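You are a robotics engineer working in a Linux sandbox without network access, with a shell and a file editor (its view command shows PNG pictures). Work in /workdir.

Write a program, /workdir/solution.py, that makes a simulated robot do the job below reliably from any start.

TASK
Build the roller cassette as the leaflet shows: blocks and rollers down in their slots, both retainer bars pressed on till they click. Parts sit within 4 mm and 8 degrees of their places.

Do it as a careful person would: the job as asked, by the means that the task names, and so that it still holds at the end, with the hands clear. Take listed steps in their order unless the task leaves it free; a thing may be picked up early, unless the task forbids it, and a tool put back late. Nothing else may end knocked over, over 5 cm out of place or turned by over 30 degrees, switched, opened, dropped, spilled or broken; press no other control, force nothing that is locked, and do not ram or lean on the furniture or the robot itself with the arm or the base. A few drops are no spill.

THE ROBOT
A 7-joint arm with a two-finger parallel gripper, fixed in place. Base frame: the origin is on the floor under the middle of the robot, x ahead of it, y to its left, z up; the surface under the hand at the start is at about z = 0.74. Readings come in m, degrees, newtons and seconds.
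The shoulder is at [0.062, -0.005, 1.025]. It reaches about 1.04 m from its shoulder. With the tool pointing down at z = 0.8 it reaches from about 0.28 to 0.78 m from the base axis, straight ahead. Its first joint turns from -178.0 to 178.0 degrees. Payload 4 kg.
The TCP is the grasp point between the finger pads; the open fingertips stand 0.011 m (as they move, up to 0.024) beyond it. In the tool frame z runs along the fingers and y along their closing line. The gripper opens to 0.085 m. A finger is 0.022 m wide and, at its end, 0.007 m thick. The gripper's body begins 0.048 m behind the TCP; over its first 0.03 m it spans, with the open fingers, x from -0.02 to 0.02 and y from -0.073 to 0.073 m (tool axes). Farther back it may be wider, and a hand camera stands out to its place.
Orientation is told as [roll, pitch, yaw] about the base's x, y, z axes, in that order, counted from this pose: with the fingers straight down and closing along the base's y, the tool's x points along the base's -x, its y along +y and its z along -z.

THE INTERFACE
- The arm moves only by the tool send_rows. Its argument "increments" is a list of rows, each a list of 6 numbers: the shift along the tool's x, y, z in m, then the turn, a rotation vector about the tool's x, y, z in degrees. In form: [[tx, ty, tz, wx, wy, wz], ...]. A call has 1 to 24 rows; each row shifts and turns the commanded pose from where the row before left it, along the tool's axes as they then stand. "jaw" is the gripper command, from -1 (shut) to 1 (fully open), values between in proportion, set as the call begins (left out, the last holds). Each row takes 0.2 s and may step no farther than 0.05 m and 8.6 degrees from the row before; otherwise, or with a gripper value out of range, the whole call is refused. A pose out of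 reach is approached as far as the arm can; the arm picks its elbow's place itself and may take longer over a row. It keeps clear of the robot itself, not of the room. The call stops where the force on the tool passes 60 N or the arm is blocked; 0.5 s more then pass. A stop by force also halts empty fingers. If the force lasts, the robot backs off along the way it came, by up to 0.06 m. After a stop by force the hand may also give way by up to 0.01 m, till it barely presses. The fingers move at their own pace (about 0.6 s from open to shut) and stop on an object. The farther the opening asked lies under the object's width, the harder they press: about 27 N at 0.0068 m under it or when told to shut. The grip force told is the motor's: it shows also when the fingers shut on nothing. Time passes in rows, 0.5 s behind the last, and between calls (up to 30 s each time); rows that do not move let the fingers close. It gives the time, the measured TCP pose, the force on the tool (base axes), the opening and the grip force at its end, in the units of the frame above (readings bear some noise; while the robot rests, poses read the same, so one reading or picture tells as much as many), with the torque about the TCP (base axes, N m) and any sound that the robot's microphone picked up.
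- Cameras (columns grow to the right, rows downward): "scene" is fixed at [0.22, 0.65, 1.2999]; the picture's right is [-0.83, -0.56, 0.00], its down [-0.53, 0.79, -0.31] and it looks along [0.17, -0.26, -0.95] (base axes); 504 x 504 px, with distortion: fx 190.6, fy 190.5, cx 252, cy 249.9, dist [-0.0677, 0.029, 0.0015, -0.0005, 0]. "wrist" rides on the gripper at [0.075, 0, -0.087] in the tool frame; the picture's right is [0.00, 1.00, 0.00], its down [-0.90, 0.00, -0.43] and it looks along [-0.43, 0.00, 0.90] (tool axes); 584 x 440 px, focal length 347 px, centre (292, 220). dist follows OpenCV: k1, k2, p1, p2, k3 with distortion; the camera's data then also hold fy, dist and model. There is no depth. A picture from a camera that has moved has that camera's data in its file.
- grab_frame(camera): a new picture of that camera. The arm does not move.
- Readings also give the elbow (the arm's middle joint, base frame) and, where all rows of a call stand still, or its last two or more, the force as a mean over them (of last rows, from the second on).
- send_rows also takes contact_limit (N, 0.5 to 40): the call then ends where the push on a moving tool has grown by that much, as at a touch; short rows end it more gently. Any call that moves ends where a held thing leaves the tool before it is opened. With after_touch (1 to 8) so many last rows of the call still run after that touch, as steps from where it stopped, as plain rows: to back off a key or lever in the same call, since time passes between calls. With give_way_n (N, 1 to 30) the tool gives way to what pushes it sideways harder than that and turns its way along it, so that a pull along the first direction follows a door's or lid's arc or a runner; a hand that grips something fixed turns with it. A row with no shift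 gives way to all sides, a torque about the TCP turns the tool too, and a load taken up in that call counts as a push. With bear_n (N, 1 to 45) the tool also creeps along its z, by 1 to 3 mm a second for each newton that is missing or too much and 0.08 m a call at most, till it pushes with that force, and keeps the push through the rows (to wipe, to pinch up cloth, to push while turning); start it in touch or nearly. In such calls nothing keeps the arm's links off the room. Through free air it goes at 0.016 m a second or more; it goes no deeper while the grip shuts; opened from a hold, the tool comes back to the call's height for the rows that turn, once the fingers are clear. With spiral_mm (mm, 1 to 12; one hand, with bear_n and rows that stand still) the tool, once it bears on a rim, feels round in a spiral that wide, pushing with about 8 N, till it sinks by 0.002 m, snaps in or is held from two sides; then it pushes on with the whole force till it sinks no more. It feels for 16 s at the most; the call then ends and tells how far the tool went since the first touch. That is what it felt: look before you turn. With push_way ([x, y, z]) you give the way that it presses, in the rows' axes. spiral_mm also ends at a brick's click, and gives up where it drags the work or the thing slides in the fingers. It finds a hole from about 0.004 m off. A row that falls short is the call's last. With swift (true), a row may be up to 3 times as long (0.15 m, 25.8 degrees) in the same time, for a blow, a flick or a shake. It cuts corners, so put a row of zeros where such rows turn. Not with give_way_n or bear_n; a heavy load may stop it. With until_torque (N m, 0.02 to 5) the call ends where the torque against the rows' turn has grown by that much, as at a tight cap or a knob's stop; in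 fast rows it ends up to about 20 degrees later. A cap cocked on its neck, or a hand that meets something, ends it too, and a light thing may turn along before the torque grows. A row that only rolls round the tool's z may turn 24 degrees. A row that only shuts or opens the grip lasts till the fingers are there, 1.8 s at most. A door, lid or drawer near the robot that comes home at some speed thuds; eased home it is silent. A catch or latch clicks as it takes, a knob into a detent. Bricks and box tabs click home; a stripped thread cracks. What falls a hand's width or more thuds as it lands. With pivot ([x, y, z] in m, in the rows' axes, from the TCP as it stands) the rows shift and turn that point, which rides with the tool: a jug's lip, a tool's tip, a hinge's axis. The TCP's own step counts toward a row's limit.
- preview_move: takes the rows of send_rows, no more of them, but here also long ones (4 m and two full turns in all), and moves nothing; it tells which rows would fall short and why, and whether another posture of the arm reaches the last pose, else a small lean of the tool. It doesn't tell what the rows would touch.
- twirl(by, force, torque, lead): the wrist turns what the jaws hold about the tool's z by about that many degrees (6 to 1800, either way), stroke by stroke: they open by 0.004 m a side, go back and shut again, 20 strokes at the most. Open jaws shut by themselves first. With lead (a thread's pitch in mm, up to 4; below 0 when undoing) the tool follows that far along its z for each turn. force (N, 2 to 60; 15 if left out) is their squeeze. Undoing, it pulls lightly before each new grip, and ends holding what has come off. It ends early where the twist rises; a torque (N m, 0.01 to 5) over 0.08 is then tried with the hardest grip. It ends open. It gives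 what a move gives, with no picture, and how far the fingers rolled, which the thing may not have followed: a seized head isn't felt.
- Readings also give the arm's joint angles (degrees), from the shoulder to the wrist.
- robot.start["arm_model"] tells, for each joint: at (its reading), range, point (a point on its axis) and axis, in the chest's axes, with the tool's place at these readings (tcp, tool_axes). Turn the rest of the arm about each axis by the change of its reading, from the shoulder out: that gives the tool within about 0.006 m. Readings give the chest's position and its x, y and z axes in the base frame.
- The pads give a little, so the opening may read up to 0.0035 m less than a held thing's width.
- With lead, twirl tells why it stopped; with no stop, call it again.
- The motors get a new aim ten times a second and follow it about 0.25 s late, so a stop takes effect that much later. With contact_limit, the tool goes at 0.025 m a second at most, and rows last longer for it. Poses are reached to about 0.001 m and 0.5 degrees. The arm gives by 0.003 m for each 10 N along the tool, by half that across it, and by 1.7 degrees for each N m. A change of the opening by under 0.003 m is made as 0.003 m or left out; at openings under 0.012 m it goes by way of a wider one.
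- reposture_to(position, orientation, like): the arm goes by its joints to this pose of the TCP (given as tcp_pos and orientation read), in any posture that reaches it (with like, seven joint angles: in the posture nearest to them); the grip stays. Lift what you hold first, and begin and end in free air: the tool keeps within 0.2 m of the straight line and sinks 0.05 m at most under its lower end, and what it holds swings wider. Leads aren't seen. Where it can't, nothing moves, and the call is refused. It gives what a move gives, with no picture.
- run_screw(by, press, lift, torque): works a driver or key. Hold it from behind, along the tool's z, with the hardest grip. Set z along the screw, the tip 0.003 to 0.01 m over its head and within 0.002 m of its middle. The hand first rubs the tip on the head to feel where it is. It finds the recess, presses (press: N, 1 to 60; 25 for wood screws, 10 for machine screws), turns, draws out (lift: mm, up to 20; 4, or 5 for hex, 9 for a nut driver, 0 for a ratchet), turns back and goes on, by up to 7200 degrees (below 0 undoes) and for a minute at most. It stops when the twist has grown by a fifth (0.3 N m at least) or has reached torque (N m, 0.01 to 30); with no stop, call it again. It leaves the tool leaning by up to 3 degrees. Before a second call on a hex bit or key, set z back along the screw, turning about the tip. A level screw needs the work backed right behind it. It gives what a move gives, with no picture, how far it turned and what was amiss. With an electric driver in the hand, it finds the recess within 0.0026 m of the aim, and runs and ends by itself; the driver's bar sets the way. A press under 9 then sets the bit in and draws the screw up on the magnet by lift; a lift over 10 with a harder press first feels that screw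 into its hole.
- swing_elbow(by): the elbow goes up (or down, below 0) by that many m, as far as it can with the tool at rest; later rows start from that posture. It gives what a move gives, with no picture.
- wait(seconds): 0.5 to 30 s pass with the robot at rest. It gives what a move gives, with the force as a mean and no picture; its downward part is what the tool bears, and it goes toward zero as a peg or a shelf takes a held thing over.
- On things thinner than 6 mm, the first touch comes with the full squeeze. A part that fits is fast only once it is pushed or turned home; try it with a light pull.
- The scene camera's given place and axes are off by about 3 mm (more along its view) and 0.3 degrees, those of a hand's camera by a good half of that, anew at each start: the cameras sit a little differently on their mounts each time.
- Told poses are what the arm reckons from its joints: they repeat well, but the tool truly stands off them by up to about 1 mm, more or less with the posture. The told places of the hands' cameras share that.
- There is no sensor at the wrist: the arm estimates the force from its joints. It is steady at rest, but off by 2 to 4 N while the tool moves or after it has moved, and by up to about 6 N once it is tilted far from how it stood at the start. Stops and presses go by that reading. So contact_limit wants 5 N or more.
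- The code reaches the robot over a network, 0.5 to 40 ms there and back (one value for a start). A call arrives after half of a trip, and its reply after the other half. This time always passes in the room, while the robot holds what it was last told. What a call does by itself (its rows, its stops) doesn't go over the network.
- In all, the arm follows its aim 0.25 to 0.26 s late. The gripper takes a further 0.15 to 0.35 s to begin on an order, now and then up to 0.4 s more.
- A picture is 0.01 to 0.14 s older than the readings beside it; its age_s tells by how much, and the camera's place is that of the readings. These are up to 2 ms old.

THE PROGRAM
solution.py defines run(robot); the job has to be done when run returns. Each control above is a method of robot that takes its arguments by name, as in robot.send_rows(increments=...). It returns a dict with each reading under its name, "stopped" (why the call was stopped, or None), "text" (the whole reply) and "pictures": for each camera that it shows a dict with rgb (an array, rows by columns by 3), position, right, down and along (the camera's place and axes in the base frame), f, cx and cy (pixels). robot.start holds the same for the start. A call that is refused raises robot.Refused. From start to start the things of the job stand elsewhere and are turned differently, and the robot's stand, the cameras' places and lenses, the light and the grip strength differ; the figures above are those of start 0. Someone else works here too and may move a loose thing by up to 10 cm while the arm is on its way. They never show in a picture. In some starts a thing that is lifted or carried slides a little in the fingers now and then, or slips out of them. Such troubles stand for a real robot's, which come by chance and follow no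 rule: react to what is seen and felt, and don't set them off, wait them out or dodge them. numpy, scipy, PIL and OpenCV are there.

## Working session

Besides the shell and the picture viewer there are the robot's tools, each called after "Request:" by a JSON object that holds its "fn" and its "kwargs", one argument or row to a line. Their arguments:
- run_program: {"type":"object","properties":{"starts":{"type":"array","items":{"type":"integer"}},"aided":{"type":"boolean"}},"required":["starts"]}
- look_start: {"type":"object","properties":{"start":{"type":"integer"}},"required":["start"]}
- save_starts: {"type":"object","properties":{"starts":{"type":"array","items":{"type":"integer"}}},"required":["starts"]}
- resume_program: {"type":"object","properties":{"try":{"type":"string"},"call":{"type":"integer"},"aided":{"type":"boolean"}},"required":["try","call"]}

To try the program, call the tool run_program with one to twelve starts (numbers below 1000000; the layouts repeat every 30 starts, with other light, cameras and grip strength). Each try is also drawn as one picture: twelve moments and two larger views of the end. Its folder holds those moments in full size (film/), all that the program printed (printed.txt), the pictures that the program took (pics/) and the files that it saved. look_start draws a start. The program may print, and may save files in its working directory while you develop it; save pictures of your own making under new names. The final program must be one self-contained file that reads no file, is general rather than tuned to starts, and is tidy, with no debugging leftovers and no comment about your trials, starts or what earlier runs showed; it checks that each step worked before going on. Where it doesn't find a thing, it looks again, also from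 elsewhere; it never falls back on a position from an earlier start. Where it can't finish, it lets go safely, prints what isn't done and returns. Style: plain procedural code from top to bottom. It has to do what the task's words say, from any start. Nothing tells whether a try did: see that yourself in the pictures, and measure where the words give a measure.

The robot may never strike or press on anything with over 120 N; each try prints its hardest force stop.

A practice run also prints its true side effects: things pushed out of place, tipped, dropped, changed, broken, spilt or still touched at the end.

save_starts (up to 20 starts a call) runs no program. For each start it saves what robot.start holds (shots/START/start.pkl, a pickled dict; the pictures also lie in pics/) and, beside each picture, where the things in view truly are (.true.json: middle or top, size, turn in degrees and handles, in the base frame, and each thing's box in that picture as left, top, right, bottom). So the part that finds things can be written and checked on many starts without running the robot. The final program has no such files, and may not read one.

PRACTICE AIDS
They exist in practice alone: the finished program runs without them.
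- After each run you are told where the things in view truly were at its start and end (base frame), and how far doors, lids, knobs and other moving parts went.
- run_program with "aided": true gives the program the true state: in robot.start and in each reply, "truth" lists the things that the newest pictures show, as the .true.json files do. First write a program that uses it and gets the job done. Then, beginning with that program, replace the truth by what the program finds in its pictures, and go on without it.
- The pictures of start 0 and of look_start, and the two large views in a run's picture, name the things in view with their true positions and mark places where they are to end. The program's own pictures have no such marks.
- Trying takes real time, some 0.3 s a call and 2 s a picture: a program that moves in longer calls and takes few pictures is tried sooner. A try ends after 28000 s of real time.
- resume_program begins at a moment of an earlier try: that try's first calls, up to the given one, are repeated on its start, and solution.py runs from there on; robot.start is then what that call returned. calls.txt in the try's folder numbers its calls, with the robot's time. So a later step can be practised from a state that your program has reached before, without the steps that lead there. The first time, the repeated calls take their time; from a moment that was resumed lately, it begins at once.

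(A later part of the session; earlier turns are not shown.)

```bash
cd /workdir; cat src/b_vision2.py src/c_motion.py
```

```text
# ---------------------------------------------------------------- finding the loose parts

ON_TABLE = (10, 10, 0.5, 0.1, 0.1, 15)

# The ways a part can lie (pitch, roll), each with the turn after which it repeats.
RESTS = {
    "block": [(0, 0, 180), (0, 180, 180), (90, 0, 360), (0, 90, 360)],
    "bar": [(0, 0, 180), (0, 180, 180), (90, 0, 360)],
    "roller": [(0, 0, 180)],
}
SHADES = {"low block": "pale", "tall block": "red", "retainer bar": "dark"}


def family(kind):
    return "block" if "block" in kind else "bar" if "bar" in kind else "roller"


def middle_of(part):
    return apply(part.pose, (part.model.low + part.model.high) / 2)


def corners_of(part):
    return apply(part.pose, list(product(*zip(part.model.low, part.model.high))))


def standing_axis(part):
    """Which of a part's axes stands most nearly upright; a long part does not stay on end."""
    return np.argmax(abs(part.pose[2, :3]) * (part.model.high - part.model.low < 0.05))


def upward(part):
    axis = part.pose[:3, standing_axis(part)]
    return axis * np.sign(axis[2])


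def unrolled(T):
    """A roller's pose, rolled about its axis till its y is level."""
    return pose(*T[:3, 3], heading(T[:3, 0]), -np.degrees(np.arcsin(T[2, 0])))


def resting(model, pitch, roll):
    """The model's pose when it lies that way on a level, with its middle above the origin."""
    T = pose(pitch=pitch, roll=roll)
    corners = apply(T, list(product(*zip(model.low, model.high))))
    return pose(*-corners.mean(0)[:2], -corners[:, 2].min()) @ T


def upright_freedom(part, freedom):
    """A freedom told in level axes, in the axes of a part that lies on any of its sides."""
    upright = standing_axis(part) == np.arange(3)
    return np.r_[np.where(upright, freedom[2], freedom[0]), np.where(upright, freedom[5], freedom[3])]


def silhouette(view, things):
    mask = np.zeros(view.free.shape, np.uint8)
    for item in things:
        for hull in item.model.hulls:
            corners = apply(item.pose, hull)
            if apply(inverse(view.camera), corners)[:, 2].min() > 0.005:
                outline = project(view, corners).clip(-9000, 9000).round().astype(np.int32)
                cv2.fillConvexPoly(mask, cv2.convexHull(outline), 1)
    return cv2.dilate(mask, np.ones((5, 5), np.uint8))


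def unexplained(view, known):
    """The view without the edges that the known things account for."""
    claimed = np.zeros(view.field.shape, np.float32)
    for item in known:
        edges = visible_edges(view, item.model, item.pose, [other for other in known if other is not item])
        reach = 0.6 * item.model.spacing * view.f / norm(view.camera[:3, 3] - item.pose[:3, 3])
        for pixel, (nx, ny) in zip(edges.pixels, edges.normals):
            a, b = ((pixel + s * reach * np.array([-ny, nx])).round().astype(int).tolist() for s in SIDES)
            cv2.line(claimed, a, b, (nx * nx - ny * ny, 2 * nx * ny), 4)
    kept = (claimed * view.field).sum(2) < 0.7 * norm(view.field)
    field = view.field * kept[..., None]
    return altered(view, field=field, soft=cv2.GaussianBlur(field, (0, 0), 0.8))


def blobs(view, table, known):
    """Patches that are paler, redder or darker than the ground round them, with their places and sizes."""
    bare = (view.free > 0) & (silhouette(view, known) == 0)
    if bare.mean() < 0.02:
        return []
    filled = np.where(bare[..., None], view.image, np.median(view.image[bare], axis=0))
    small = cv2.resize(filled, None, fx=0.25, fy=0.25, interpolation=cv2.INTER_AREA).astype(np.uint8)
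    window = 2 * int(0.011 * view.f / (view.camera[2, 3] - table)) + 1
    ground = cv2.resize(cv2.medianBlur(small, max(window, 5)), view.free.shape[::-1])
    red, green, _ = np.moveaxis((view.image + 8) / (ground + 8.0), 2, 0)
    reddish = (green < 0.62 * red) & (red > 0.7)
    found = []
    for shade, mask in (("pale", green > 1.17), ("red", reddish), ("dark", (red < 0.66) & ~reddish)):
        span = 2 * int(window / 5) + 1 if shade == "pale" else 3
        mask = cv2.morphologyEx((mask & bare).astype(np.uint8), cv2.MORPH_CLOSE, np.ones((span, span), np.uint8))
        for contour in cv2.findContours(mask, cv2.RETR_EXTERNAL, cv2.CHAIN_APPROX_SIMPLE)[0]:
            outline = onto_level(view, cv2.convexHull(contour)[:, 0], table + 0.013)[:, :2] / MM
            middle, sides, _ = cv2.minAreaRect(outline.astype(np.float32))
            found.append(SimpleNamespace(shade=shade, spot=np.array(middle) * MM, width=min(sides), length=max(sides)))
    return [blob for blob in found
            if 0.28 < norm(blob.spot) < 0.98 and norm(blob.spot - view.camera[:2, 3]) < view.camera[2, 3] - table]


def blob_fits(blob, kind, slack=1.0):
    """Tells whether a patch has the shade and the size of this kind of part."""
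    widths, lengths = ((10, 40), (80, 125)) if family(kind) == "bar" else ((12, 42), (18, 62))
    return (blob.shade == SHADES[kind] and widths[0] / slack < blob.width < widths[1] * slack
            and lengths[0] / slack < blob.length < lengths[1] * slack)


def evidence(view, part, others, held=False):
    """Counts the part's edges that the picture shows against those that it lacks."""
    edges = visible_edges(view, part.model, part.pose, others, held)
    return (agreement(view.field, edges, [[0, 0]])[0] - view.chance) * edges.weights.sum()


def match(view, kind, starts, within, freedom, others, held=False, count=4):
    """The part that best explains the picture, sought from some poses and up to some mm beside them."""
    model = MODELS[kind]
    per_mm = view.f * MM / norm(view.camera[:3, 3] - starts[0][:3, 3])
    soft = cv2.GaussianBlur(view.field, (0, 0), max(0.7, 0.4 * per_mm))
    steps = np.arange(-within, within + 0.1, max(0.8, 1 / per_mm)) * per_mm
    shifts, tries = np.array(list(product(steps, steps))), []
    for T in starts:
        edges = visible_edges(view, model, T, others if held else (), held)
        votes = agreement(soft, edges, shifts)
        middle = middle_of(thing(kind, T))
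        here, there = onto_level(view, project(view, middle) + [[0, 0], shifts[votes.argmax()]], middle[2])
        tries.append((votes.max() * np.sqrt(edges.weights.sum()), pose(*there - here) @ T))
    spans = [max(1.5, k * per_mm) for k in (1.5, 1.2, 0.8, 0.5, 0.5)]
    options = [thing(kind, fit([view], model, T, freedom, others, held, spans))
               for _, T in sorted(tries, key=lambda entry: -entry[0])[:count]]
    for option in options:
        option.quality = score(view, model, option.pose, others, held)
        option.evidence = evidence(view, option, others, held)
    return max(options, key=lambda option: option.quality if held else option.evidence)


def match_lying(view, part, yaws, others, within=8):
    """Seeks a part near where it is thought to lie, at these turns about the upright."""
    starts = [turned(part.pose, [0, 0, yaw], middle_of(part)) for yaw in yaws]
    return match(view, part.kind, starts, within, upright_freedom(part, ON_TABLE), others)


def match_rest(view, kind, place, rest, others, within=8):
    """Seeks a block or bar that rests in a certain way near a place, at any turn."""
    pitch, roll, period = rest
    part = thing(kind, pose(*place) @ resting(MODELS[kind], pitch, roll))
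    return match_lying(view, part, range(0, period, 4 if family(kind) == "bar" else 10), others, within)


def standing_parts(view, table, known):
    """The blocks and bars that a view shows upright on the table, apart from the known things."""
    found = [match_rest(view, kind, (*blob.spot, table), RESTS[family(kind)][0], known)
             for blob, kind in product(blobs(view, table, known), SHADES) if blob_fits(blob, kind)]
    return [part for part in found if part.quality > 0.42]


def patches_like(view, kind, table, known):
    """The patches that might be a block or bar, also in front of the frame."""
    masked = [item for item in known if item.kind != "frame"]
    return [blob for blob in blobs(view, table, masked) if blob_fits(blob, kind, 1.6)]


def hints(view, kind, table, known):
    """What might be a part of this kind, lying anyhow; from one view its height is only a guess."""
    found, middle = [], onto_level(view, view.centre, table)
    if family(kind) != "roller":
        for blob, rest in product(patches_like(view, kind, table, known), RESTS[family(kind)]):
            found.append(match_rest(view, kind, (*blob.spot, table), rest, (), 14))
    for rise in () if family(kind) == "block" else (0, 40, 85):
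        places = seek_large([view], long_lines(kind, rise), table, middle, 0.33, np.arange(0, 180, 2), 3)
        for T, (pitch, roll, period) in product(places, RESTS[family(kind)]):
            part = thing(kind, pose(z=rise * MM) @ T @ resting(MODELS[kind], pitch, roll))
            found.append(match_lying(view, part, np.add.outer(range(0, period, 180), (0, -2, 2)).ravel(), ()))
    return found


def can_rest(part, table, known):
    """Tells whether a part lies on the table or about touches a thing that can bear it, without cutting into any."""
    skin = apply(part.pose, part.model.skin)
    height = skin[:, 2].min() - table
    borne = (height < 4 * MM and middle_of(part)[2] < table + 0.035
             or clearance(skin, [item for item in known if item.kind != "leaflet"]) < 4 * MM)
    return borne and min(height, clearance(skin, known)) > -2.5 * MM


def best_shifted(views, kind, poses, shifts):
    """Parts at these poses, each with the shift in space that the views favour most; the best first."""
    tries = []
    for T in poses:
        votes = 0
        for view in views:
            edges = visible_edges(view, MODELS[kind], T)
            moved = project(view, apply(T, edges.points) + shifts[:, None]) - edges.pixels
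            votes = votes + agreement(view.soft, edges, moved) * np.sqrt(edges.weights.sum())
        tries.append((votes.max(), pose(*shifts[votes.argmax()]) @ T))
    return [thing(kind, T) for _, T in sorted(tries, key=lambda entry: -entry[0])]


def along_sight(view, other, part, rises, tilts):
    """Moves and tilts a part in ways that one view can hardly tell, and rates each pose in the other view."""
    middle, length = middle_of(part), part.pose[:3, np.argmax(part.model.high - part.model.low)]
    sight = (view.camera[:3, 3] - middle) / (view.camera[2, 3] - middle[2])
    shifts = MM * np.array([a * sight + b * length for a, b in product(range(-15, 16), range(-4, 5, 2))])
    poses = [pose(*sight * rise) @ turned(part.pose, tilt * unit(np.cross(sight, length)), middle)
             for rise, tilt in product(rises, [0] if family(part.kind) == "block" else tilts)]
    return best_shifted([other], part.kind, poses, shifts)


def triangulate(view, other, hint, table):
    """The poses on which two views roughly agree, starting from what one of them shows."""
    rises = table - corners_of(hint)[:, 2].min() + np.array([0.013, 0.043, 0.073, 0.103])
    found = []
    for part in along_sight(view, other, hint, rises, np.arange(-21, 22, 1.5))[:3]:
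        for views in ((other, view), (view, other)):
            found.append(part)
            part = along_sight(*views, part, [0], np.arange(-9, 10))[0]
        found.append(part)
    return found


def propped_rollers(views, hint, table):
    """Rollers that lean steeply with one end on the table, and that the first view would show along a hint's line."""
    a, b = onto_level(views[0], project(views[0], apply(hint.pose, [[-0.05, 0, 0], [0.05, 0, 0]])), table + 0.004)
    along = unit(b - a)
    across = unit(np.cross(along, views[0].camera[:3, 3] - a))
    feet = [pose(*(a + b) / 2 + x * along, heading(along)) for x in (-0.15, -0.05, 0.05, 0.15)]
    poses = [turned(foot, side * slope * across, foot[:3, 3]) @ pose(side * hint.model.high[0])
             for foot, side, slope in product(feet, SIDES, range(24, 67, 6))]
    shifts = MM * np.array([x * along + y * across for x, y in product(range(-50, 51, 4), range(-12, 13, 2))])
    rough = unrolled(best_shifted(views, hint.kind, poses, shifts)[0].pose)
    poses = [rough @ pose(yaw=yaw, pitch=pitch) for yaw, pitch in product(np.arange(-3, 4, 1.5), range(-6, 7, 2))]
    return best_shifted(views, hint.kind, poses, MM * np.array(list(product(range(-6, 7, 2), repeat=3))))[:3]


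def caught_blocks(views, kind, frame):
    """Blocks as they might have been caught on the way into the frame's slots, rolled by any angle."""
    shifts = MM * np.array(list(product([0], np.arange(-9, 10, 1.5), np.arange(-30, 16, 1.5)))) @ frame.pose[:3, :3].T
    found = []
    for x, y in SLOTS:
        poses = [frame.pose @ pose(x, y, 0.09, roll=roll) @ pose(z=-MODELS[kind].high[2] / 2) for roll in range(0, 360, 10)]
        found += best_shifted(views, kind, poses, shifts)[:3]
    return found


def crossings(views, patches, table):
    """The points in space where the sight lines through the patches of two views meet."""
    levels, points = table + MM * np.arange(5, 110)[:, None], []
    for pair in product(*patches):
        a, b = (onto_level(view, project(view, [*patch.spot, table + 0.013]), levels) for view, patch in zip(views, pair))
        if norm(a - b).min() < 0.008:
            points.append((a + b)[norm(a - b).argmin()] / 2)
    return points


def leaning_blocks(views, kind, point):
    """Blocks as they might lie about a point, turned anyhow."""
    blurred = [altered(view, soft=cv2.GaussianBlur(view.field, (0, 0), 1.8)) for view in views]
    poses = [pose(*point, yaw, slope) @ pose(z=-MODELS[kind].high[2] / 2, yaw=spin) for slope in range(9, 180, 18)
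             for yaw in np.linspace(0, 360, int(20 * np.sin(np.radians(slope))) + 1, endpoint=False)
             for spin in range(0, 180, 18)]
    return best_shifted(blurred, kind, poses, MM * np.array(list(product((-4, -2, 0, 2, 4), repeat=3))))[:20]


def fit_both(views, part, known, slip=0.0):
    """Fits a part to two views, whose true places may stand some mm to opposite sides of the told ones."""
    across = slip * MM * unit(np.cross(views[0].camera[:3, 3] - views[1].camera[:3, 3], [0, 0, 1]))
    views = [altered(view, camera=pose(*s * across) @ view.camera) for view, s in zip(views, SIDES)]
    freedom = (5, 5, 5, 0.01 if family(part.kind) == "roller" else 8, 8, 8)
    part = thing(part.kind, fit(views, part.model, part.pose, freedom, known, spans=(3, 3, 2, 1.5, 1.5)))
    part.quality = min(score(view, part.model, part.pose, known) for view in views)
    part.evidence = sum(evidence(view, part, known) for view in views)
    return part


def fallen_parts(views, kind, table, known):
    """The parts of this kind that two views agree on, apart from the known things, the surest first."""
    hinted = [hints(unexplained(view, known), kind, table, known) for view in views]
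    views, found = [unexplained(crisp(view), known) for view in views], []
    for (view, other), options in zip((views, views[::-1]), hinted):
        for hint in sorted(options, key=lambda hint: -hint.evidence)[:8]:
            found += triangulate(view, other, hint, table)
            if family(kind) == "roller" and apart(hint.pose, known[0].pose) < 0.22:
                found += propped_rollers((view, other), hint, table)
    if family(kind) == "block":
        found += caught_blocks(views, kind, known[0])
        for point in crossings(views, [patches_like(view, kind, table, known) for view in views], table):
            if clearance(point[None], known) < 0.015:
                found += leaning_blocks(views, kind, point)
    found = sorted((fit_both(views, part, known) for part in found), key=lambda part: -part.evidence)
    found += [fit_both(views, part, known, slip) for part, slip in product(found[:16], (-1.3, 1.3))]
    found = [part for part in found if part.quality > 0.2 and part.evidence > 30 and can_rest(part, table, known)]
    return sorted(found, key=lambda part: -part.evidence)


# ---------------------------------------------------------------- moving

UPPER_ARM, FOREARM, WRIST = 0.4207, 0.3143, 0.3095
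ARM_REACH = 0.729
CARRY_HEIGHT = 0.155


class Unfinished(Exception):
    """The job can't be carried on."""


class Dropped(Exception):
    """The part has left the fingers."""


def tool_pose(reading):
    roll, pitch, yaw = reading["orientation"]
    return pose(*reading["tcp_pos"], yaw, pitch, roll) @ DOWN


def bearing(job, T):
    """The direction of a pose from the shoulder."""
    return heading(T[:3, 3] - job.shoulder)


def radius(job, T):
    return norm(T[:2, 3] - job.shoulder[:2])


def stretch(job, T):
    """The distance from shoulder to wrist that a tool pose asks for."""
    return norm(apply(T, [0, 0, -WRIST]) - job.shoulder)


def wrist_angles(job, T):
    """Roughly the last three joints' angles for a tool pose, with the elbow up; the first two without sign."""
    reach = apply(T, [0, 0, -WRIST]) - job.shoulder
    side, length = unit(np.cross([0, 0, 1], reach)), norm(reach)
    droop = np.arccos(np.clip((FOREARM ** 2 + length ** 2 - UPPER_ARM ** 2) / (2 * FOREARM * length), -1, 1))
    forearm = Rotation.from_rotvec(droop * side).apply(reach)
    hinge = np.cross(forearm, T[:3, 2])
    return (angle_between(hinge, side), angle_between(forearm, T[:3, 2]),
            heading([-hinge @ T[:3, 1], hinge @ T[:3, 0]]))


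def twist(job, T):
    return wrist_angles(job, T)[2]


def drawn_in(job, T, distance):
    """The pose, shifted toward the robot by some distance."""
    return pose(*(job.shoulder[:2] - T[:2, 3]) * max(distance, 0) / radius(job, T)) @ T


def within_reach(job, T):
    while stretch(job, T) > ARM_REACH and radius(job, T) > 0.3:
        T = drawn_in(job, T, max(stretch(job, T) - ARM_REACH, MM))
    return T


def raised(job, T):
    """The pose, lifted to a height at which the hand and what it holds clear the frame."""
    lowest = apply(T @ job.held.offset, MODELS[job.held.kind].skin)[:, 2].min() if job.held else np.inf
    return within_reach(job, pose(z=max(0, job.table + CARRY_HEIGHT - min(T[2, 3], lowest + 0.045))) @ T)


def leaned(job, T):
    """The pose, leaned toward the robot about the fingertips as far as is needed to reach it."""
    axis = unit(np.cross(T[:3, 3] - job.shoulder, [0, 0, 1]))
    for _ in range(100):
        if stretch(job, T) <= ARM_REACH:
            break
        T = turned(T, 0.2 * axis, apply(T, [0, 0, 0.02]))
    return T


def straightened(T):
    """The tool pose, set upright if it leans steeply."""
    steep = angle_between(T[:3, 2], [0, 0, -1]) > 32
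    return turned(T, rotation_onto(T[:3, 2], [0, 0, -1]), T[:3, 3]) if steep else T


def station(job, direction, distance, height, facing):
    """A tool pose above the table, with the camera looking that far round from straight outward."""
    return pose(*job.shoulder[:2], job.table, direction) @ pose(distance, 0, height, facing) @ DOWN


def send(job, batch, **options):
    """Sends the tool through up to 24 poses, one to a row. Tells whether it got through."""
    rows = [step_between(A, B).round(6).tolist() for A, B in zip([job.aim] + batch, batch)]
    job.reading = job.robot.send_rows(increments=rows, **options)
    job.tool = tool_pose(job.reading)
    heard = str(job.reading.get("heard"))
    job.clicked = (job.clicked or "snap" in heard or "click" in heard) and "pop" not in heard
    miss = step_between(batch[-1], job.tool)
    if job.reading["stopped"] or norm(miss[:3]) > 0.02 or norm(miss[3:]) > 4:
        job.aim = job.tool
        return False
    # In free air the tool stands where it was sent, under load it gives way.
    loaded = norm(job.reading["contact_force"]) > 5
    job.aim = batch[-1] if loaded else batch[-1] @ screw(miss * [1, 1, 1, 0.4, 0.4, 0.4])
    return True


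def follow(job, poses, **options):
    """Sends the tool through poses and watches over the grip. Tells whether it got through."""
    for first in range(0, len(poses), 24):
        arrived = send(job, poses[first:first + 24], **options)
        if job.held and not grip_fits(job, job.held.width):
            raise Dropped
        if not arrived:
            job.bumps += any(words in str(job.reading["stopped"]) for words in ("its limit", "blocked"))
            if job.bumps > 1:
                job.bumps = 0
                raise Unfinished("the hand ran into something that was not seen")
            return False
    return True


def grip_fits(job, width):
    return -0.005 < job.reading["finger_gap"] - width < 0.003


def line(A, B, stride=0.03):
    step = step_between(A, B)
    count = int(max(norm(step[:3]) / stride, norm(step[3:]) / 7)) + 1
    return [A @ screw(step * (k + 1) / count) for k in range(count)]


def arc(job, A, B):
    """Poses round the robot from A to B, turning the way that the last joint allows."""
    joint = job.reading["joint angles"][6]
    turn = twist(job, B) - joint - wrap(twist(job, A) - joint)
    swing = wrap(bearing(job, B) - bearing(job, A))

    def swung(T, share):
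        return turned(turned(T, [0, 0, turn * share], T[:3, 3]), [0, 0, swing * share], job.shoulder)

    rest = step_between(A, swung(B, -1))
    count = int(max((np.radians(abs(swing)) * 0.7 + norm(rest[:3])) / 0.04,
                    (abs(swing + turn) + norm(rest[3:])) / 7, abs(turn) / 8)) + 1
    return [swung(A @ screw(rest * (k + 1) / count), (k + 1) / count) for k in range(count)]


def move(job, T, stride=0.03, **options):
    return follow(job, line(job.aim, T, stride) + [T], **options)


def lower(job, T, force, **options):
    """Moves in a straight line till it touches. Tells whether it got there untouched."""
    return follow(job, line(job.aim, T, 0.005), contact_limit=force, **options)


def settle(job, T):
    """Goes to a pose in free air and takes up what the joints lag behind."""
    for _ in range(4):
        if not move(job, T, 0.02):
            return False
        miss = step_between(job.tool, T)
        if norm(miss[:3]) < 0.4 * MM and norm(miss[3:]) < 0.35:
            break
    return True


def unwind(job):
    """Brings the arm back to its plain posture, high above the table, if the shoulder has turned away from the hand."""
    joints, direction = job.reading["joint angles"], bearing(job, job.tool @ pose(z=-WRIST))
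    if abs(joints[0] - direction) < 65:
        return
    move(job, within_reach(job, pose(z=max(0, job.table + 0.3 - job.aim[2, 3])) @ job.aim))
    for turn in sorted((-90, 0, 90), key=lambda turn: abs(turn - joints[6])):
        with suppress(job.robot.Refused):
            job.reading = job.robot.reposture_to(position=station(job, direction, 0.42, 0.33, 0)[:3, 3].tolist(),
                                                 orientation=[0, 0, wrap(direction + turn + 180)],
                                                 like=[direction, 20, 0, 80, 0, 80, turn])
            job.tool = job.aim = tool_pose(job.reading)
            return


def travel(job, T, **options):
    """Goes to a pose at a height that clears the frame, and keeps in from the leaflet on the way."""
    unwind(job)
    start, end = raised(job, job.aim), raised(job, T)
    middle = [start, end]
    if apart(start, end) > 0.06 or norm(step_between(start, end)[3:]) > 30:
        middle = [within_reach(job, straightened(drawn_in(job, U, radius(job, U) - 0.58))) for U in middle]
    path = line(job.aim, start) + line(start, middle[0]) + arc(job, *middle) + line(middle[1], end)
    path = [B for A, B in zip([job.aim] + path, path) if not np.allclose(A, B, atol=1e-4)]
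    if follow(job, path + [end], **options) and lower(job, T, 12):
        return move(job, T)
    move(job, raised(job, job.aim))
    return False


def jaw_for(gap):
    return float(np.clip(gap / 0.0428 - 1, -1, 1))


def set_jaw(job, gap):
    """Brings the fingers to an opening, or onto what lies between them."""
    follow(job, [job.aim], jaw=jaw_for(gap))


def look(job):
    picture = job.robot.grab_frame(camera="wrist")["pictures"]["wrist"]
    return make_view(picture, job.tool @ job.mount, job.tool, job.reading["finger_gap"])


def begin(robot):
    """Sets up what is kept through the job."""
    start = robot.start
    job = SimpleNamespace(robot=robot, reading=start, tool=tool_pose(start), aim=tool_pose(start), table=0.7385,
                          frame=None, cradle=None, leaflet=None, loose=[], placed=[], ground=[], last_seen=[],
                          failed_picks=[], held=None, clicked=False, bumps=0)
    chest = np.eye(4)
    chest[:3, :3], chest[:3, 3] = np.transpose(start["chest axes"]), start["chest position"]
    joints = start["arm_model"]["point"]
    job.shoulder = apply(chest, [joints[0][0], joints[0][1], joints[1][2]])
    job.mount = inverse(job.tool) @ camera_pose(start["pictures"]["wrist"])
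    return job


def find_mount(job):
    """Finds the hand camera's true place on the tool, if need be against other backgrounds."""
    for facing in (-90, 90, 180, -90):
        job.mount, quality = calibrate(look(job), job.reading["finger_gap"])
        if quality > 0.7:
            return
        travel(job, station(job, bearing(job, job.tool), 0.5, 0.33, facing), jaw=1)
    raise Unfinished("the hand camera does not show the fingers clearly")
```

```bash
cd /workdir; cat src/d_know.py
```

```text
# ---------------------------------------------------------------- keeping track of things

# Where the table is looked over from: how far round from the cradle the hand stands, and how its camera faces.
SWEEPS = ([(18, -90), (-7, -90), (-32, -90), (-57, -90), (-57, -50), (-42, -60), (-20, -50)],
          [(-57, 90), (-35, 90), (-13, 90), (9, 90), (31, 90)])


def assembled(job):
    return [thing(kind, job.frame.pose @ seat) for kind, seat in job.placed]


def in_hand(job):
    return [thing(job.held.kind, job.tool @ job.held.offset)] if job.held else []


def all_things(job, but=None):
    things = [job.frame, job.cradle, job.leaflet] + assembled(job) + job.loose
    return [item for item in things if item is not None and item is not but]


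def parts_of(job, kind):
    """The loose parts of a kind that have been seen from two places, the nearest to the frame first."""
    parts = [part for part in job.loose if part.kind == kind and part.sure]
    return sorted(parts, key=lambda part: apart(part.pose, job.frame.pose))


def glimpses(job, kind):
    """Where parts of a kind seemed to lie, seen from one place only."""
    return [middle_of(part)[:2] for part in job.loose if part.kind == kind and not part.sure]


def forget(job, part):
    job.loose = [other for other in job.loose if other is not part]
    if part.sure:
        job.last_seen.append(part)


def lies_over(part, item):
    return (abs(apply(inverse(item.pose), middle_of(part))[:2]) < item.model.high[:2]).all()


def mark_ground(job):
    sure = [item for item in [job.frame, job.cradle] + job.loose if item.sure]
    job.ground = ConvexHull(np.concatenate([corners_of(item)[:, :2] for item in sure]))


def off_ground(job, points):
    """How far points lie outside the area where things stood at first. Beyond it may be an edge or a wall."""
    return (np.asarray(points)[..., :2] @ job.ground.equations[:, :2].T + job.ground.equations[:, 2]).max(-1)


def ground_spots(job, step, margin):
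    ranges = [np.arange(low - 0.2, high + 0.2, step) for low, high in zip(job.ground.min_bound, job.ground.max_bound)]
    spots = np.array(list(product(*ranges)))
    return spots[off_ground(job, spots) < margin]


def shown_share(view, item, others=()):
    """How much of a thing's edges the view shows, of those that face the camera."""
    middle = middle_of(item) - view.camera[:3, 3]
    aimed = altered(view, free=np.ones_like(view.free), f=view.f / 3,
                    camera=turned(view.camera, rotation_onto(view.camera[:3, 2], middle), view.camera[:3, 3]))
    whole = len(visible_edges(aimed, item.model, item.pose).points)
    return len(visible_edges(view, item.model, item.pose, others).points) / max(whole, 1)


def find_large(job, views, kind, middle, within, yaws, others=(), cargo=()):
    """The frame, cradle or leaflet that best explains some views, along with the parts (kind, place) that it holds."""
    options = []
    for T, yaw in product(seek_large(views, SIGNATURES[kind], job.table, middle, within, yaws), (-2, 0, 2)):
        best = sorted(views, key=lambda view: -visible_edges(view, MODELS[kind], T).weights.sum())[:2]
        T = fit(best, MODELS[kind], T @ pose(yaw=yaw), ON_TABLE, others, spans=(6, 5, 4, 3, 2, 1.5, 1.5))
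        item = thing(kind, pose(*T[:2, 3], job.table, heading(T[:3, 0])))
        group = [item] + [thing(name, item.pose @ place) for name, place in cargo]
        item.evidence = sum(evidence(view, member, [*others, *(other for other in group if other is not member)])
                            for view, member in product(best, group))
        options.append(item)
    item = max(options, key=lambda option: option.evidence)
    return item if item.evidence > 10 else None


def review_large(job, views):
    """Follows the frame or the cradle, with what lies in it, if the views show that it has been moved."""
    for item in (job.frame, job.cradle):
        others = all_things(job, item) + in_hand(job)
        view = max(views, key=lambda view: shown_share(view, item, others))
        if shown_share(view, item, others) > 0.3 and score(view, item.model, item.pose, others) < 0.25:
            carried = [part for part in job.loose + assembled(job) if lies_over(part, item)]
            cargo = [(part.kind, inverse(item.pose) @ part.pose) for part in carried]
            yaws = heading(item.pose[:3, 0]) + np.arange(-60, 60, 2)
            if found := find_large(job, views, item.kind, item.pose[:2, 3], 0.15, yaws, in_hand(job), cargo):
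                for member in carried + [item]:
                    member.pose = found.pose @ inverse(item.pose) @ member.pose


def shine(views, roller):
    """How bright a roller's body gets in some views, against the pictures as a whole."""
    points = apply(roller.pose, MM * np.array(list(product(range(-45, 46, 5), range(-7, 8, 2), [0]))))
    shades = []
    for view in views:
        pixels = project(view, points)
        greens = sample(view.image, pixels[None])[0, unmasked(view.free, pixels), 1]
        shades += list(greens / np.median(view.image[..., 1]))
    return np.percentile(shades or [0], 80)


def cradle_rollers(job, views):
    """The rollers in the cradle: the thick roll in the end seat, and of the rest the darker two are rubber."""
    rollers = [thing(kind, job.cradle.pose @ place) for kind, place in FULL_CRADLE]
    by_shade = sorted(rollers[:4], key=lambda roller: shine(views, roller))
    kinds = ["rubber roller"] * 2 + ["metal roller"] * 2 + ["adhesive roll"]
    return [thing(kind, roller.pose, seen_from=0.25) for kind, roller in zip(kinds, by_shade + rollers[4:])]


def review_parts(job, view):
    """Corrects the loose parts that a view shows, and forgets those that it should show and doesn't."""
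    eye = view.camera[:3, 3]
    for part in list(job.loose):
        others = all_things(job, part) + in_hand(job)
        distance = norm(middle_of(part) - eye)
        if distance > 0.62 or shown_share(view, part, others) < 0.6:
            continue
        roller = family(part.kind) == "roller"
        yaws = (0, -10, 10) if family(part.kind) == "block" else (0, -2, 2, -4, 4)
        seen = match_lying(crisp(view) if roller else view, part, yaws, others)
        if family(part.kind) == "bar" and distance < 0.25:
            # The dark rib hardly shows, so a bar on its back can pass for an upright one from farther off.
            flipped = thing(part.kind, turned(part.pose, 180 * part.pose[:3, 1], middle_of(part)))
            flipped = match_lying(view, flipped, yaws, others)
            if flipped.quality > seen.quality + 0.2 and flipped.evidence > seen.evidence + 6:
                seen = flipped
        if seen.quality > (0.25 if roller else 0.38):
            part.sure = part.sure or norm(eye - part.first_eye) > 0.1
            if distance < max(part.seen_from, 0.25):
                part.pose, part.seen_from = seen.pose, distance
        elif distance < min(max(1.2 * part.seen_from, 0.3), 0.5):
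            forget(job, part)


def stands_free(job, part):
    """Tells whether a part's middle lies clear of all the known things."""
    return clearance(middle_of(part)[None], all_things(job)) > (0.002 if part.sure else 0.008)


def note_parts(job, view):
    """Brings the list of loose parts up to date with a view."""
    review_parts(job, view)
    for part in standing_parts(view, job.table, all_things(job) + in_hand(job)):
        part.sure, part.first_eye = False, view.camera[:3, 3]
        part.seen_from = norm(middle_of(part) - part.first_eye)
        if stands_free(job, part):
            job.loose.append(part)


def survey(job):
    """Finds the frame, the cradle, the leaflet and the loose parts."""
    picture = job.robot.start["pictures"]["scene"]
    scene = make_view(picture, camera_pose(picture))
    cradle = seek_large([scene], SIGNATURES["cradle"], job.table, job.shoulder, 0.85, np.arange(0, 360, 2))[0]
    first, views = bearing(job, cradle), []
    middle = station(job, first - 20, 0.5, 0, 0)[:2, 3]
    for sweep in SWEEPS:
        for offset, facing in sweep:
            travel(job, station(job, first + offset, 0.56, 0.33, facing), jaw=1)
            views.append(look(job))
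        job.frame = find_large(job, views, "frame", middle, 0.45, np.arange(0, 180, 2))
        job.cradle = find_large(job, views, "cradle", middle, 0.5, np.arange(0, 360, 2), cargo=FULL_CRADLE)
        if job.frame and job.cradle:
            break
    else:
        raise Unfinished("the frame or the cradle was not found")
    direction = bearing(job, job.frame.pose)
    for offset in (0, -25, 25):
        job.leaflet = find_large(job, views, "leaflet", station(job, direction, 0.8, 0, 0)[:2, 3], 0.3,
                                 direction - 90 + np.arange(-50, 50, 1.5))
        if job.leaflet:
            break
        travel(job, station(job, direction + offset, 0.5, 0.33, -45))
        views.append(look(job))
    job.loose = cradle_rollers(job, views)
    for view in views:
        note_parts(job, view)
    for view in views:
        review_parts(job, view)
    mark_ground(job)
    for kind, wanted in (("low block", 4), ("tall block", 4), ("retainer bar", 2)):
        if len(parts_of(job, kind)) < wanted:
            search(job, kind, wanted)
            mark_ground(job)


def look_round(job, spot, height):
    """Two views of a spot from opposite sides. The hand stays over the known ground and off the leaflet."""
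    centre = job.frame.pose[:2, 3]
    way = np.linspace(spot, centre, 40)
    above = pose(*way[np.argmax(off_ground(job, way) < -0.03)])
    distance = min(radius(job, above), 0.6)
    aside = spot - station(job, bearing(job, above), distance, 0, 0)[:2, 3]
    turn = 90 if norm(aside) < 0.05 else np.clip((heading(aside) - bearing(job, above) + 90) % 180, 25, 155)
    views = []
    for facing in sorted((turn - 180, turn), key=lambda facing: abs(wrap(facing + 180) - twist(job, job.tool))):
        T = within_reach(job, station(job, bearing(job, above), distance, height + 0.4 * min(norm(aside), 0.25), facing))
        while clearance(apply(T, hand_points(0.085)), all_things(job)) < 0.015:
            T = drawn_in(job, pose(z=0.01) @ T, 0.01)
        travel(job, T, **({} if job.held else {"jaw": 1}))
        views.append(look(job))
    review_large(job, views)
    return views


def note_fallen(job, views, kind, wanted, suspected):
    """Adds parts of a kind that two views show, however and on whatever they lie. Tells where more might be.

    A faint sighting counts where earlier views suspected a part too, unless a pick has failed there.
    """
    doubtful = []
    for part in fallen_parts(views, kind, job.table, all_things(job)):
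        if family(kind) == "roller":
            part.pose = unrolled(part.pose)
            if (shine(views, part) < 0.55) != (kind == "rubber roller"):
                continue
        if not stands_free(job, part) or len(parts_of(job, kind)) >= wanted:
            continue
        again = (any(norm(middle_of(part)[:2] - spot) < 0.008 for spot in suspected)
                 and all(apart(part.pose, T) > 0.03 for T in job.failed_picks))
        if again or part.quality > 0.3 and part.evidence > 55 or part.quality > 0.25 and part.evidence > 100:
            part.seen_from = norm(middle_of(part) - views[0].camera[:3, 3])
            job.loose.append(part)
        else:
            doubtful.append(middle_of(part)[:2])
    return doubtful


def search(job, kind, wanted):
    """Looks for missing parts of a kind: closely where one was last seen or glimpsed, else all over the table."""
    likely = [middle_of(part)[:2] for part in reversed(job.last_seen) if part.kind == kind] + glimpses(job, kind)
    job.last_seen = [part for part in job.last_seen if part.kind != kind]
    near, checked, suspected = likely[0] if likely else job.tool[:2, 3], [], []
    others = sorted(ground_spots(job, 0.19, 0.16), key=lambda spot: norm(spot - near))
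    while likely or others:
        checked += likely[:1]
        views = look_round(job, likely.pop(0), 0.17) if likely else look_round(job, others.pop(0), 0.22)
        for view in views:
            review_parts(job, view)
        doubtful = note_fallen(job, views, kind, wanted, suspected) if len(parts_of(job, kind)) < wanted else []
        suspected += doubtful
        for view in views:
            note_parts(job, view)
        if len(parts_of(job, kind)) >= wanted:
            return
        for spots in (glimpses(job, kind), doubtful):
            likely += [spot for spot in spots if all(norm(spot - other) > 0.04 for other in checked + likely)][:1]
    raise Unfinished(f"a {kind} was not found")


def locate_frame(job, view, others):
    """Fits the frame anew. Tells whether it still stands about where it did."""
    others, model = assembled(job) + others, job.frame.model
    tries = [fit([view], model, job.frame.pose, (5, 5, 0.01, 0.01, 0.01, 3), others, spans=spans)
             for spans in ((8, 6, 4, 3, 2, 1.5, 1.5), (3, 2, 1.5, 1.5))]
    T = max(tries, key=lambda T: score(view, model, T, others))
    if score(view, model, T, others) < 0.25:
        return False
    job.frame.pose = pose(*T[:2, 3], job.table, heading(T[:3, 0]))
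    return True


def measure_hold(job, view):
    """Fits the held part between the fingers, where it may have slid or swung. Tells how well it was seen."""
    held = job.held
    part = thing(held.kind, job.tool @ held.first_offset)
    fingers = SimpleNamespace(pose=job.tool, model=solid_model(finger_slabs(held.width)))
    along_tool = abs(held.offset[:3, :3].T)
    freedom = np.r_[along_tool @ [0.4, 0.4, 0.6], along_tool @ [0.4, 1, 0.6]]

    def slid(sinks, swings, sides=(0,)):
        swung = [turned(part.pose, swing * job.tool[:3, 1], middle_of(part)) for swing in swings]
        return [pose(*(job.tool[:3, 0] * side - [0, 0, sink]) * MM) @ T for sink, side, T in product(sinks, sides, swung)]

    # The camera judges distance poorly, so a change of place is believed only where it explains the picture better.
    swings = range(-42, 43, 7) if family(part.kind) == "block" else range(-6, 7, 3)
    guesses = [([part.pose, job.tool @ held.offset], 0), (slid(range(-4, 23), swings), 0.04),
               (slid(range(-2, 21, 2), swings, np.arange(-12, 13, 1.5)), 0.08)]
    if family(part.kind) == "block":
        guesses.append((slid((0, 4, 8, 12), range(50, 311, 10), range(-12, 13, 2)), 0.14))
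    seen, merit = None, -np.inf
    for starts, doubt in guesses:
        if merit + doubt < 0.72:
            option = match(view, part.kind, starts, 0, freedom, [fingers], True)
            if option.quality - doubt > merit:
                seen, merit = option, option.quality - doubt
    held.offset = inverse(job.tool) @ seen.pose
    return seen.quality
```

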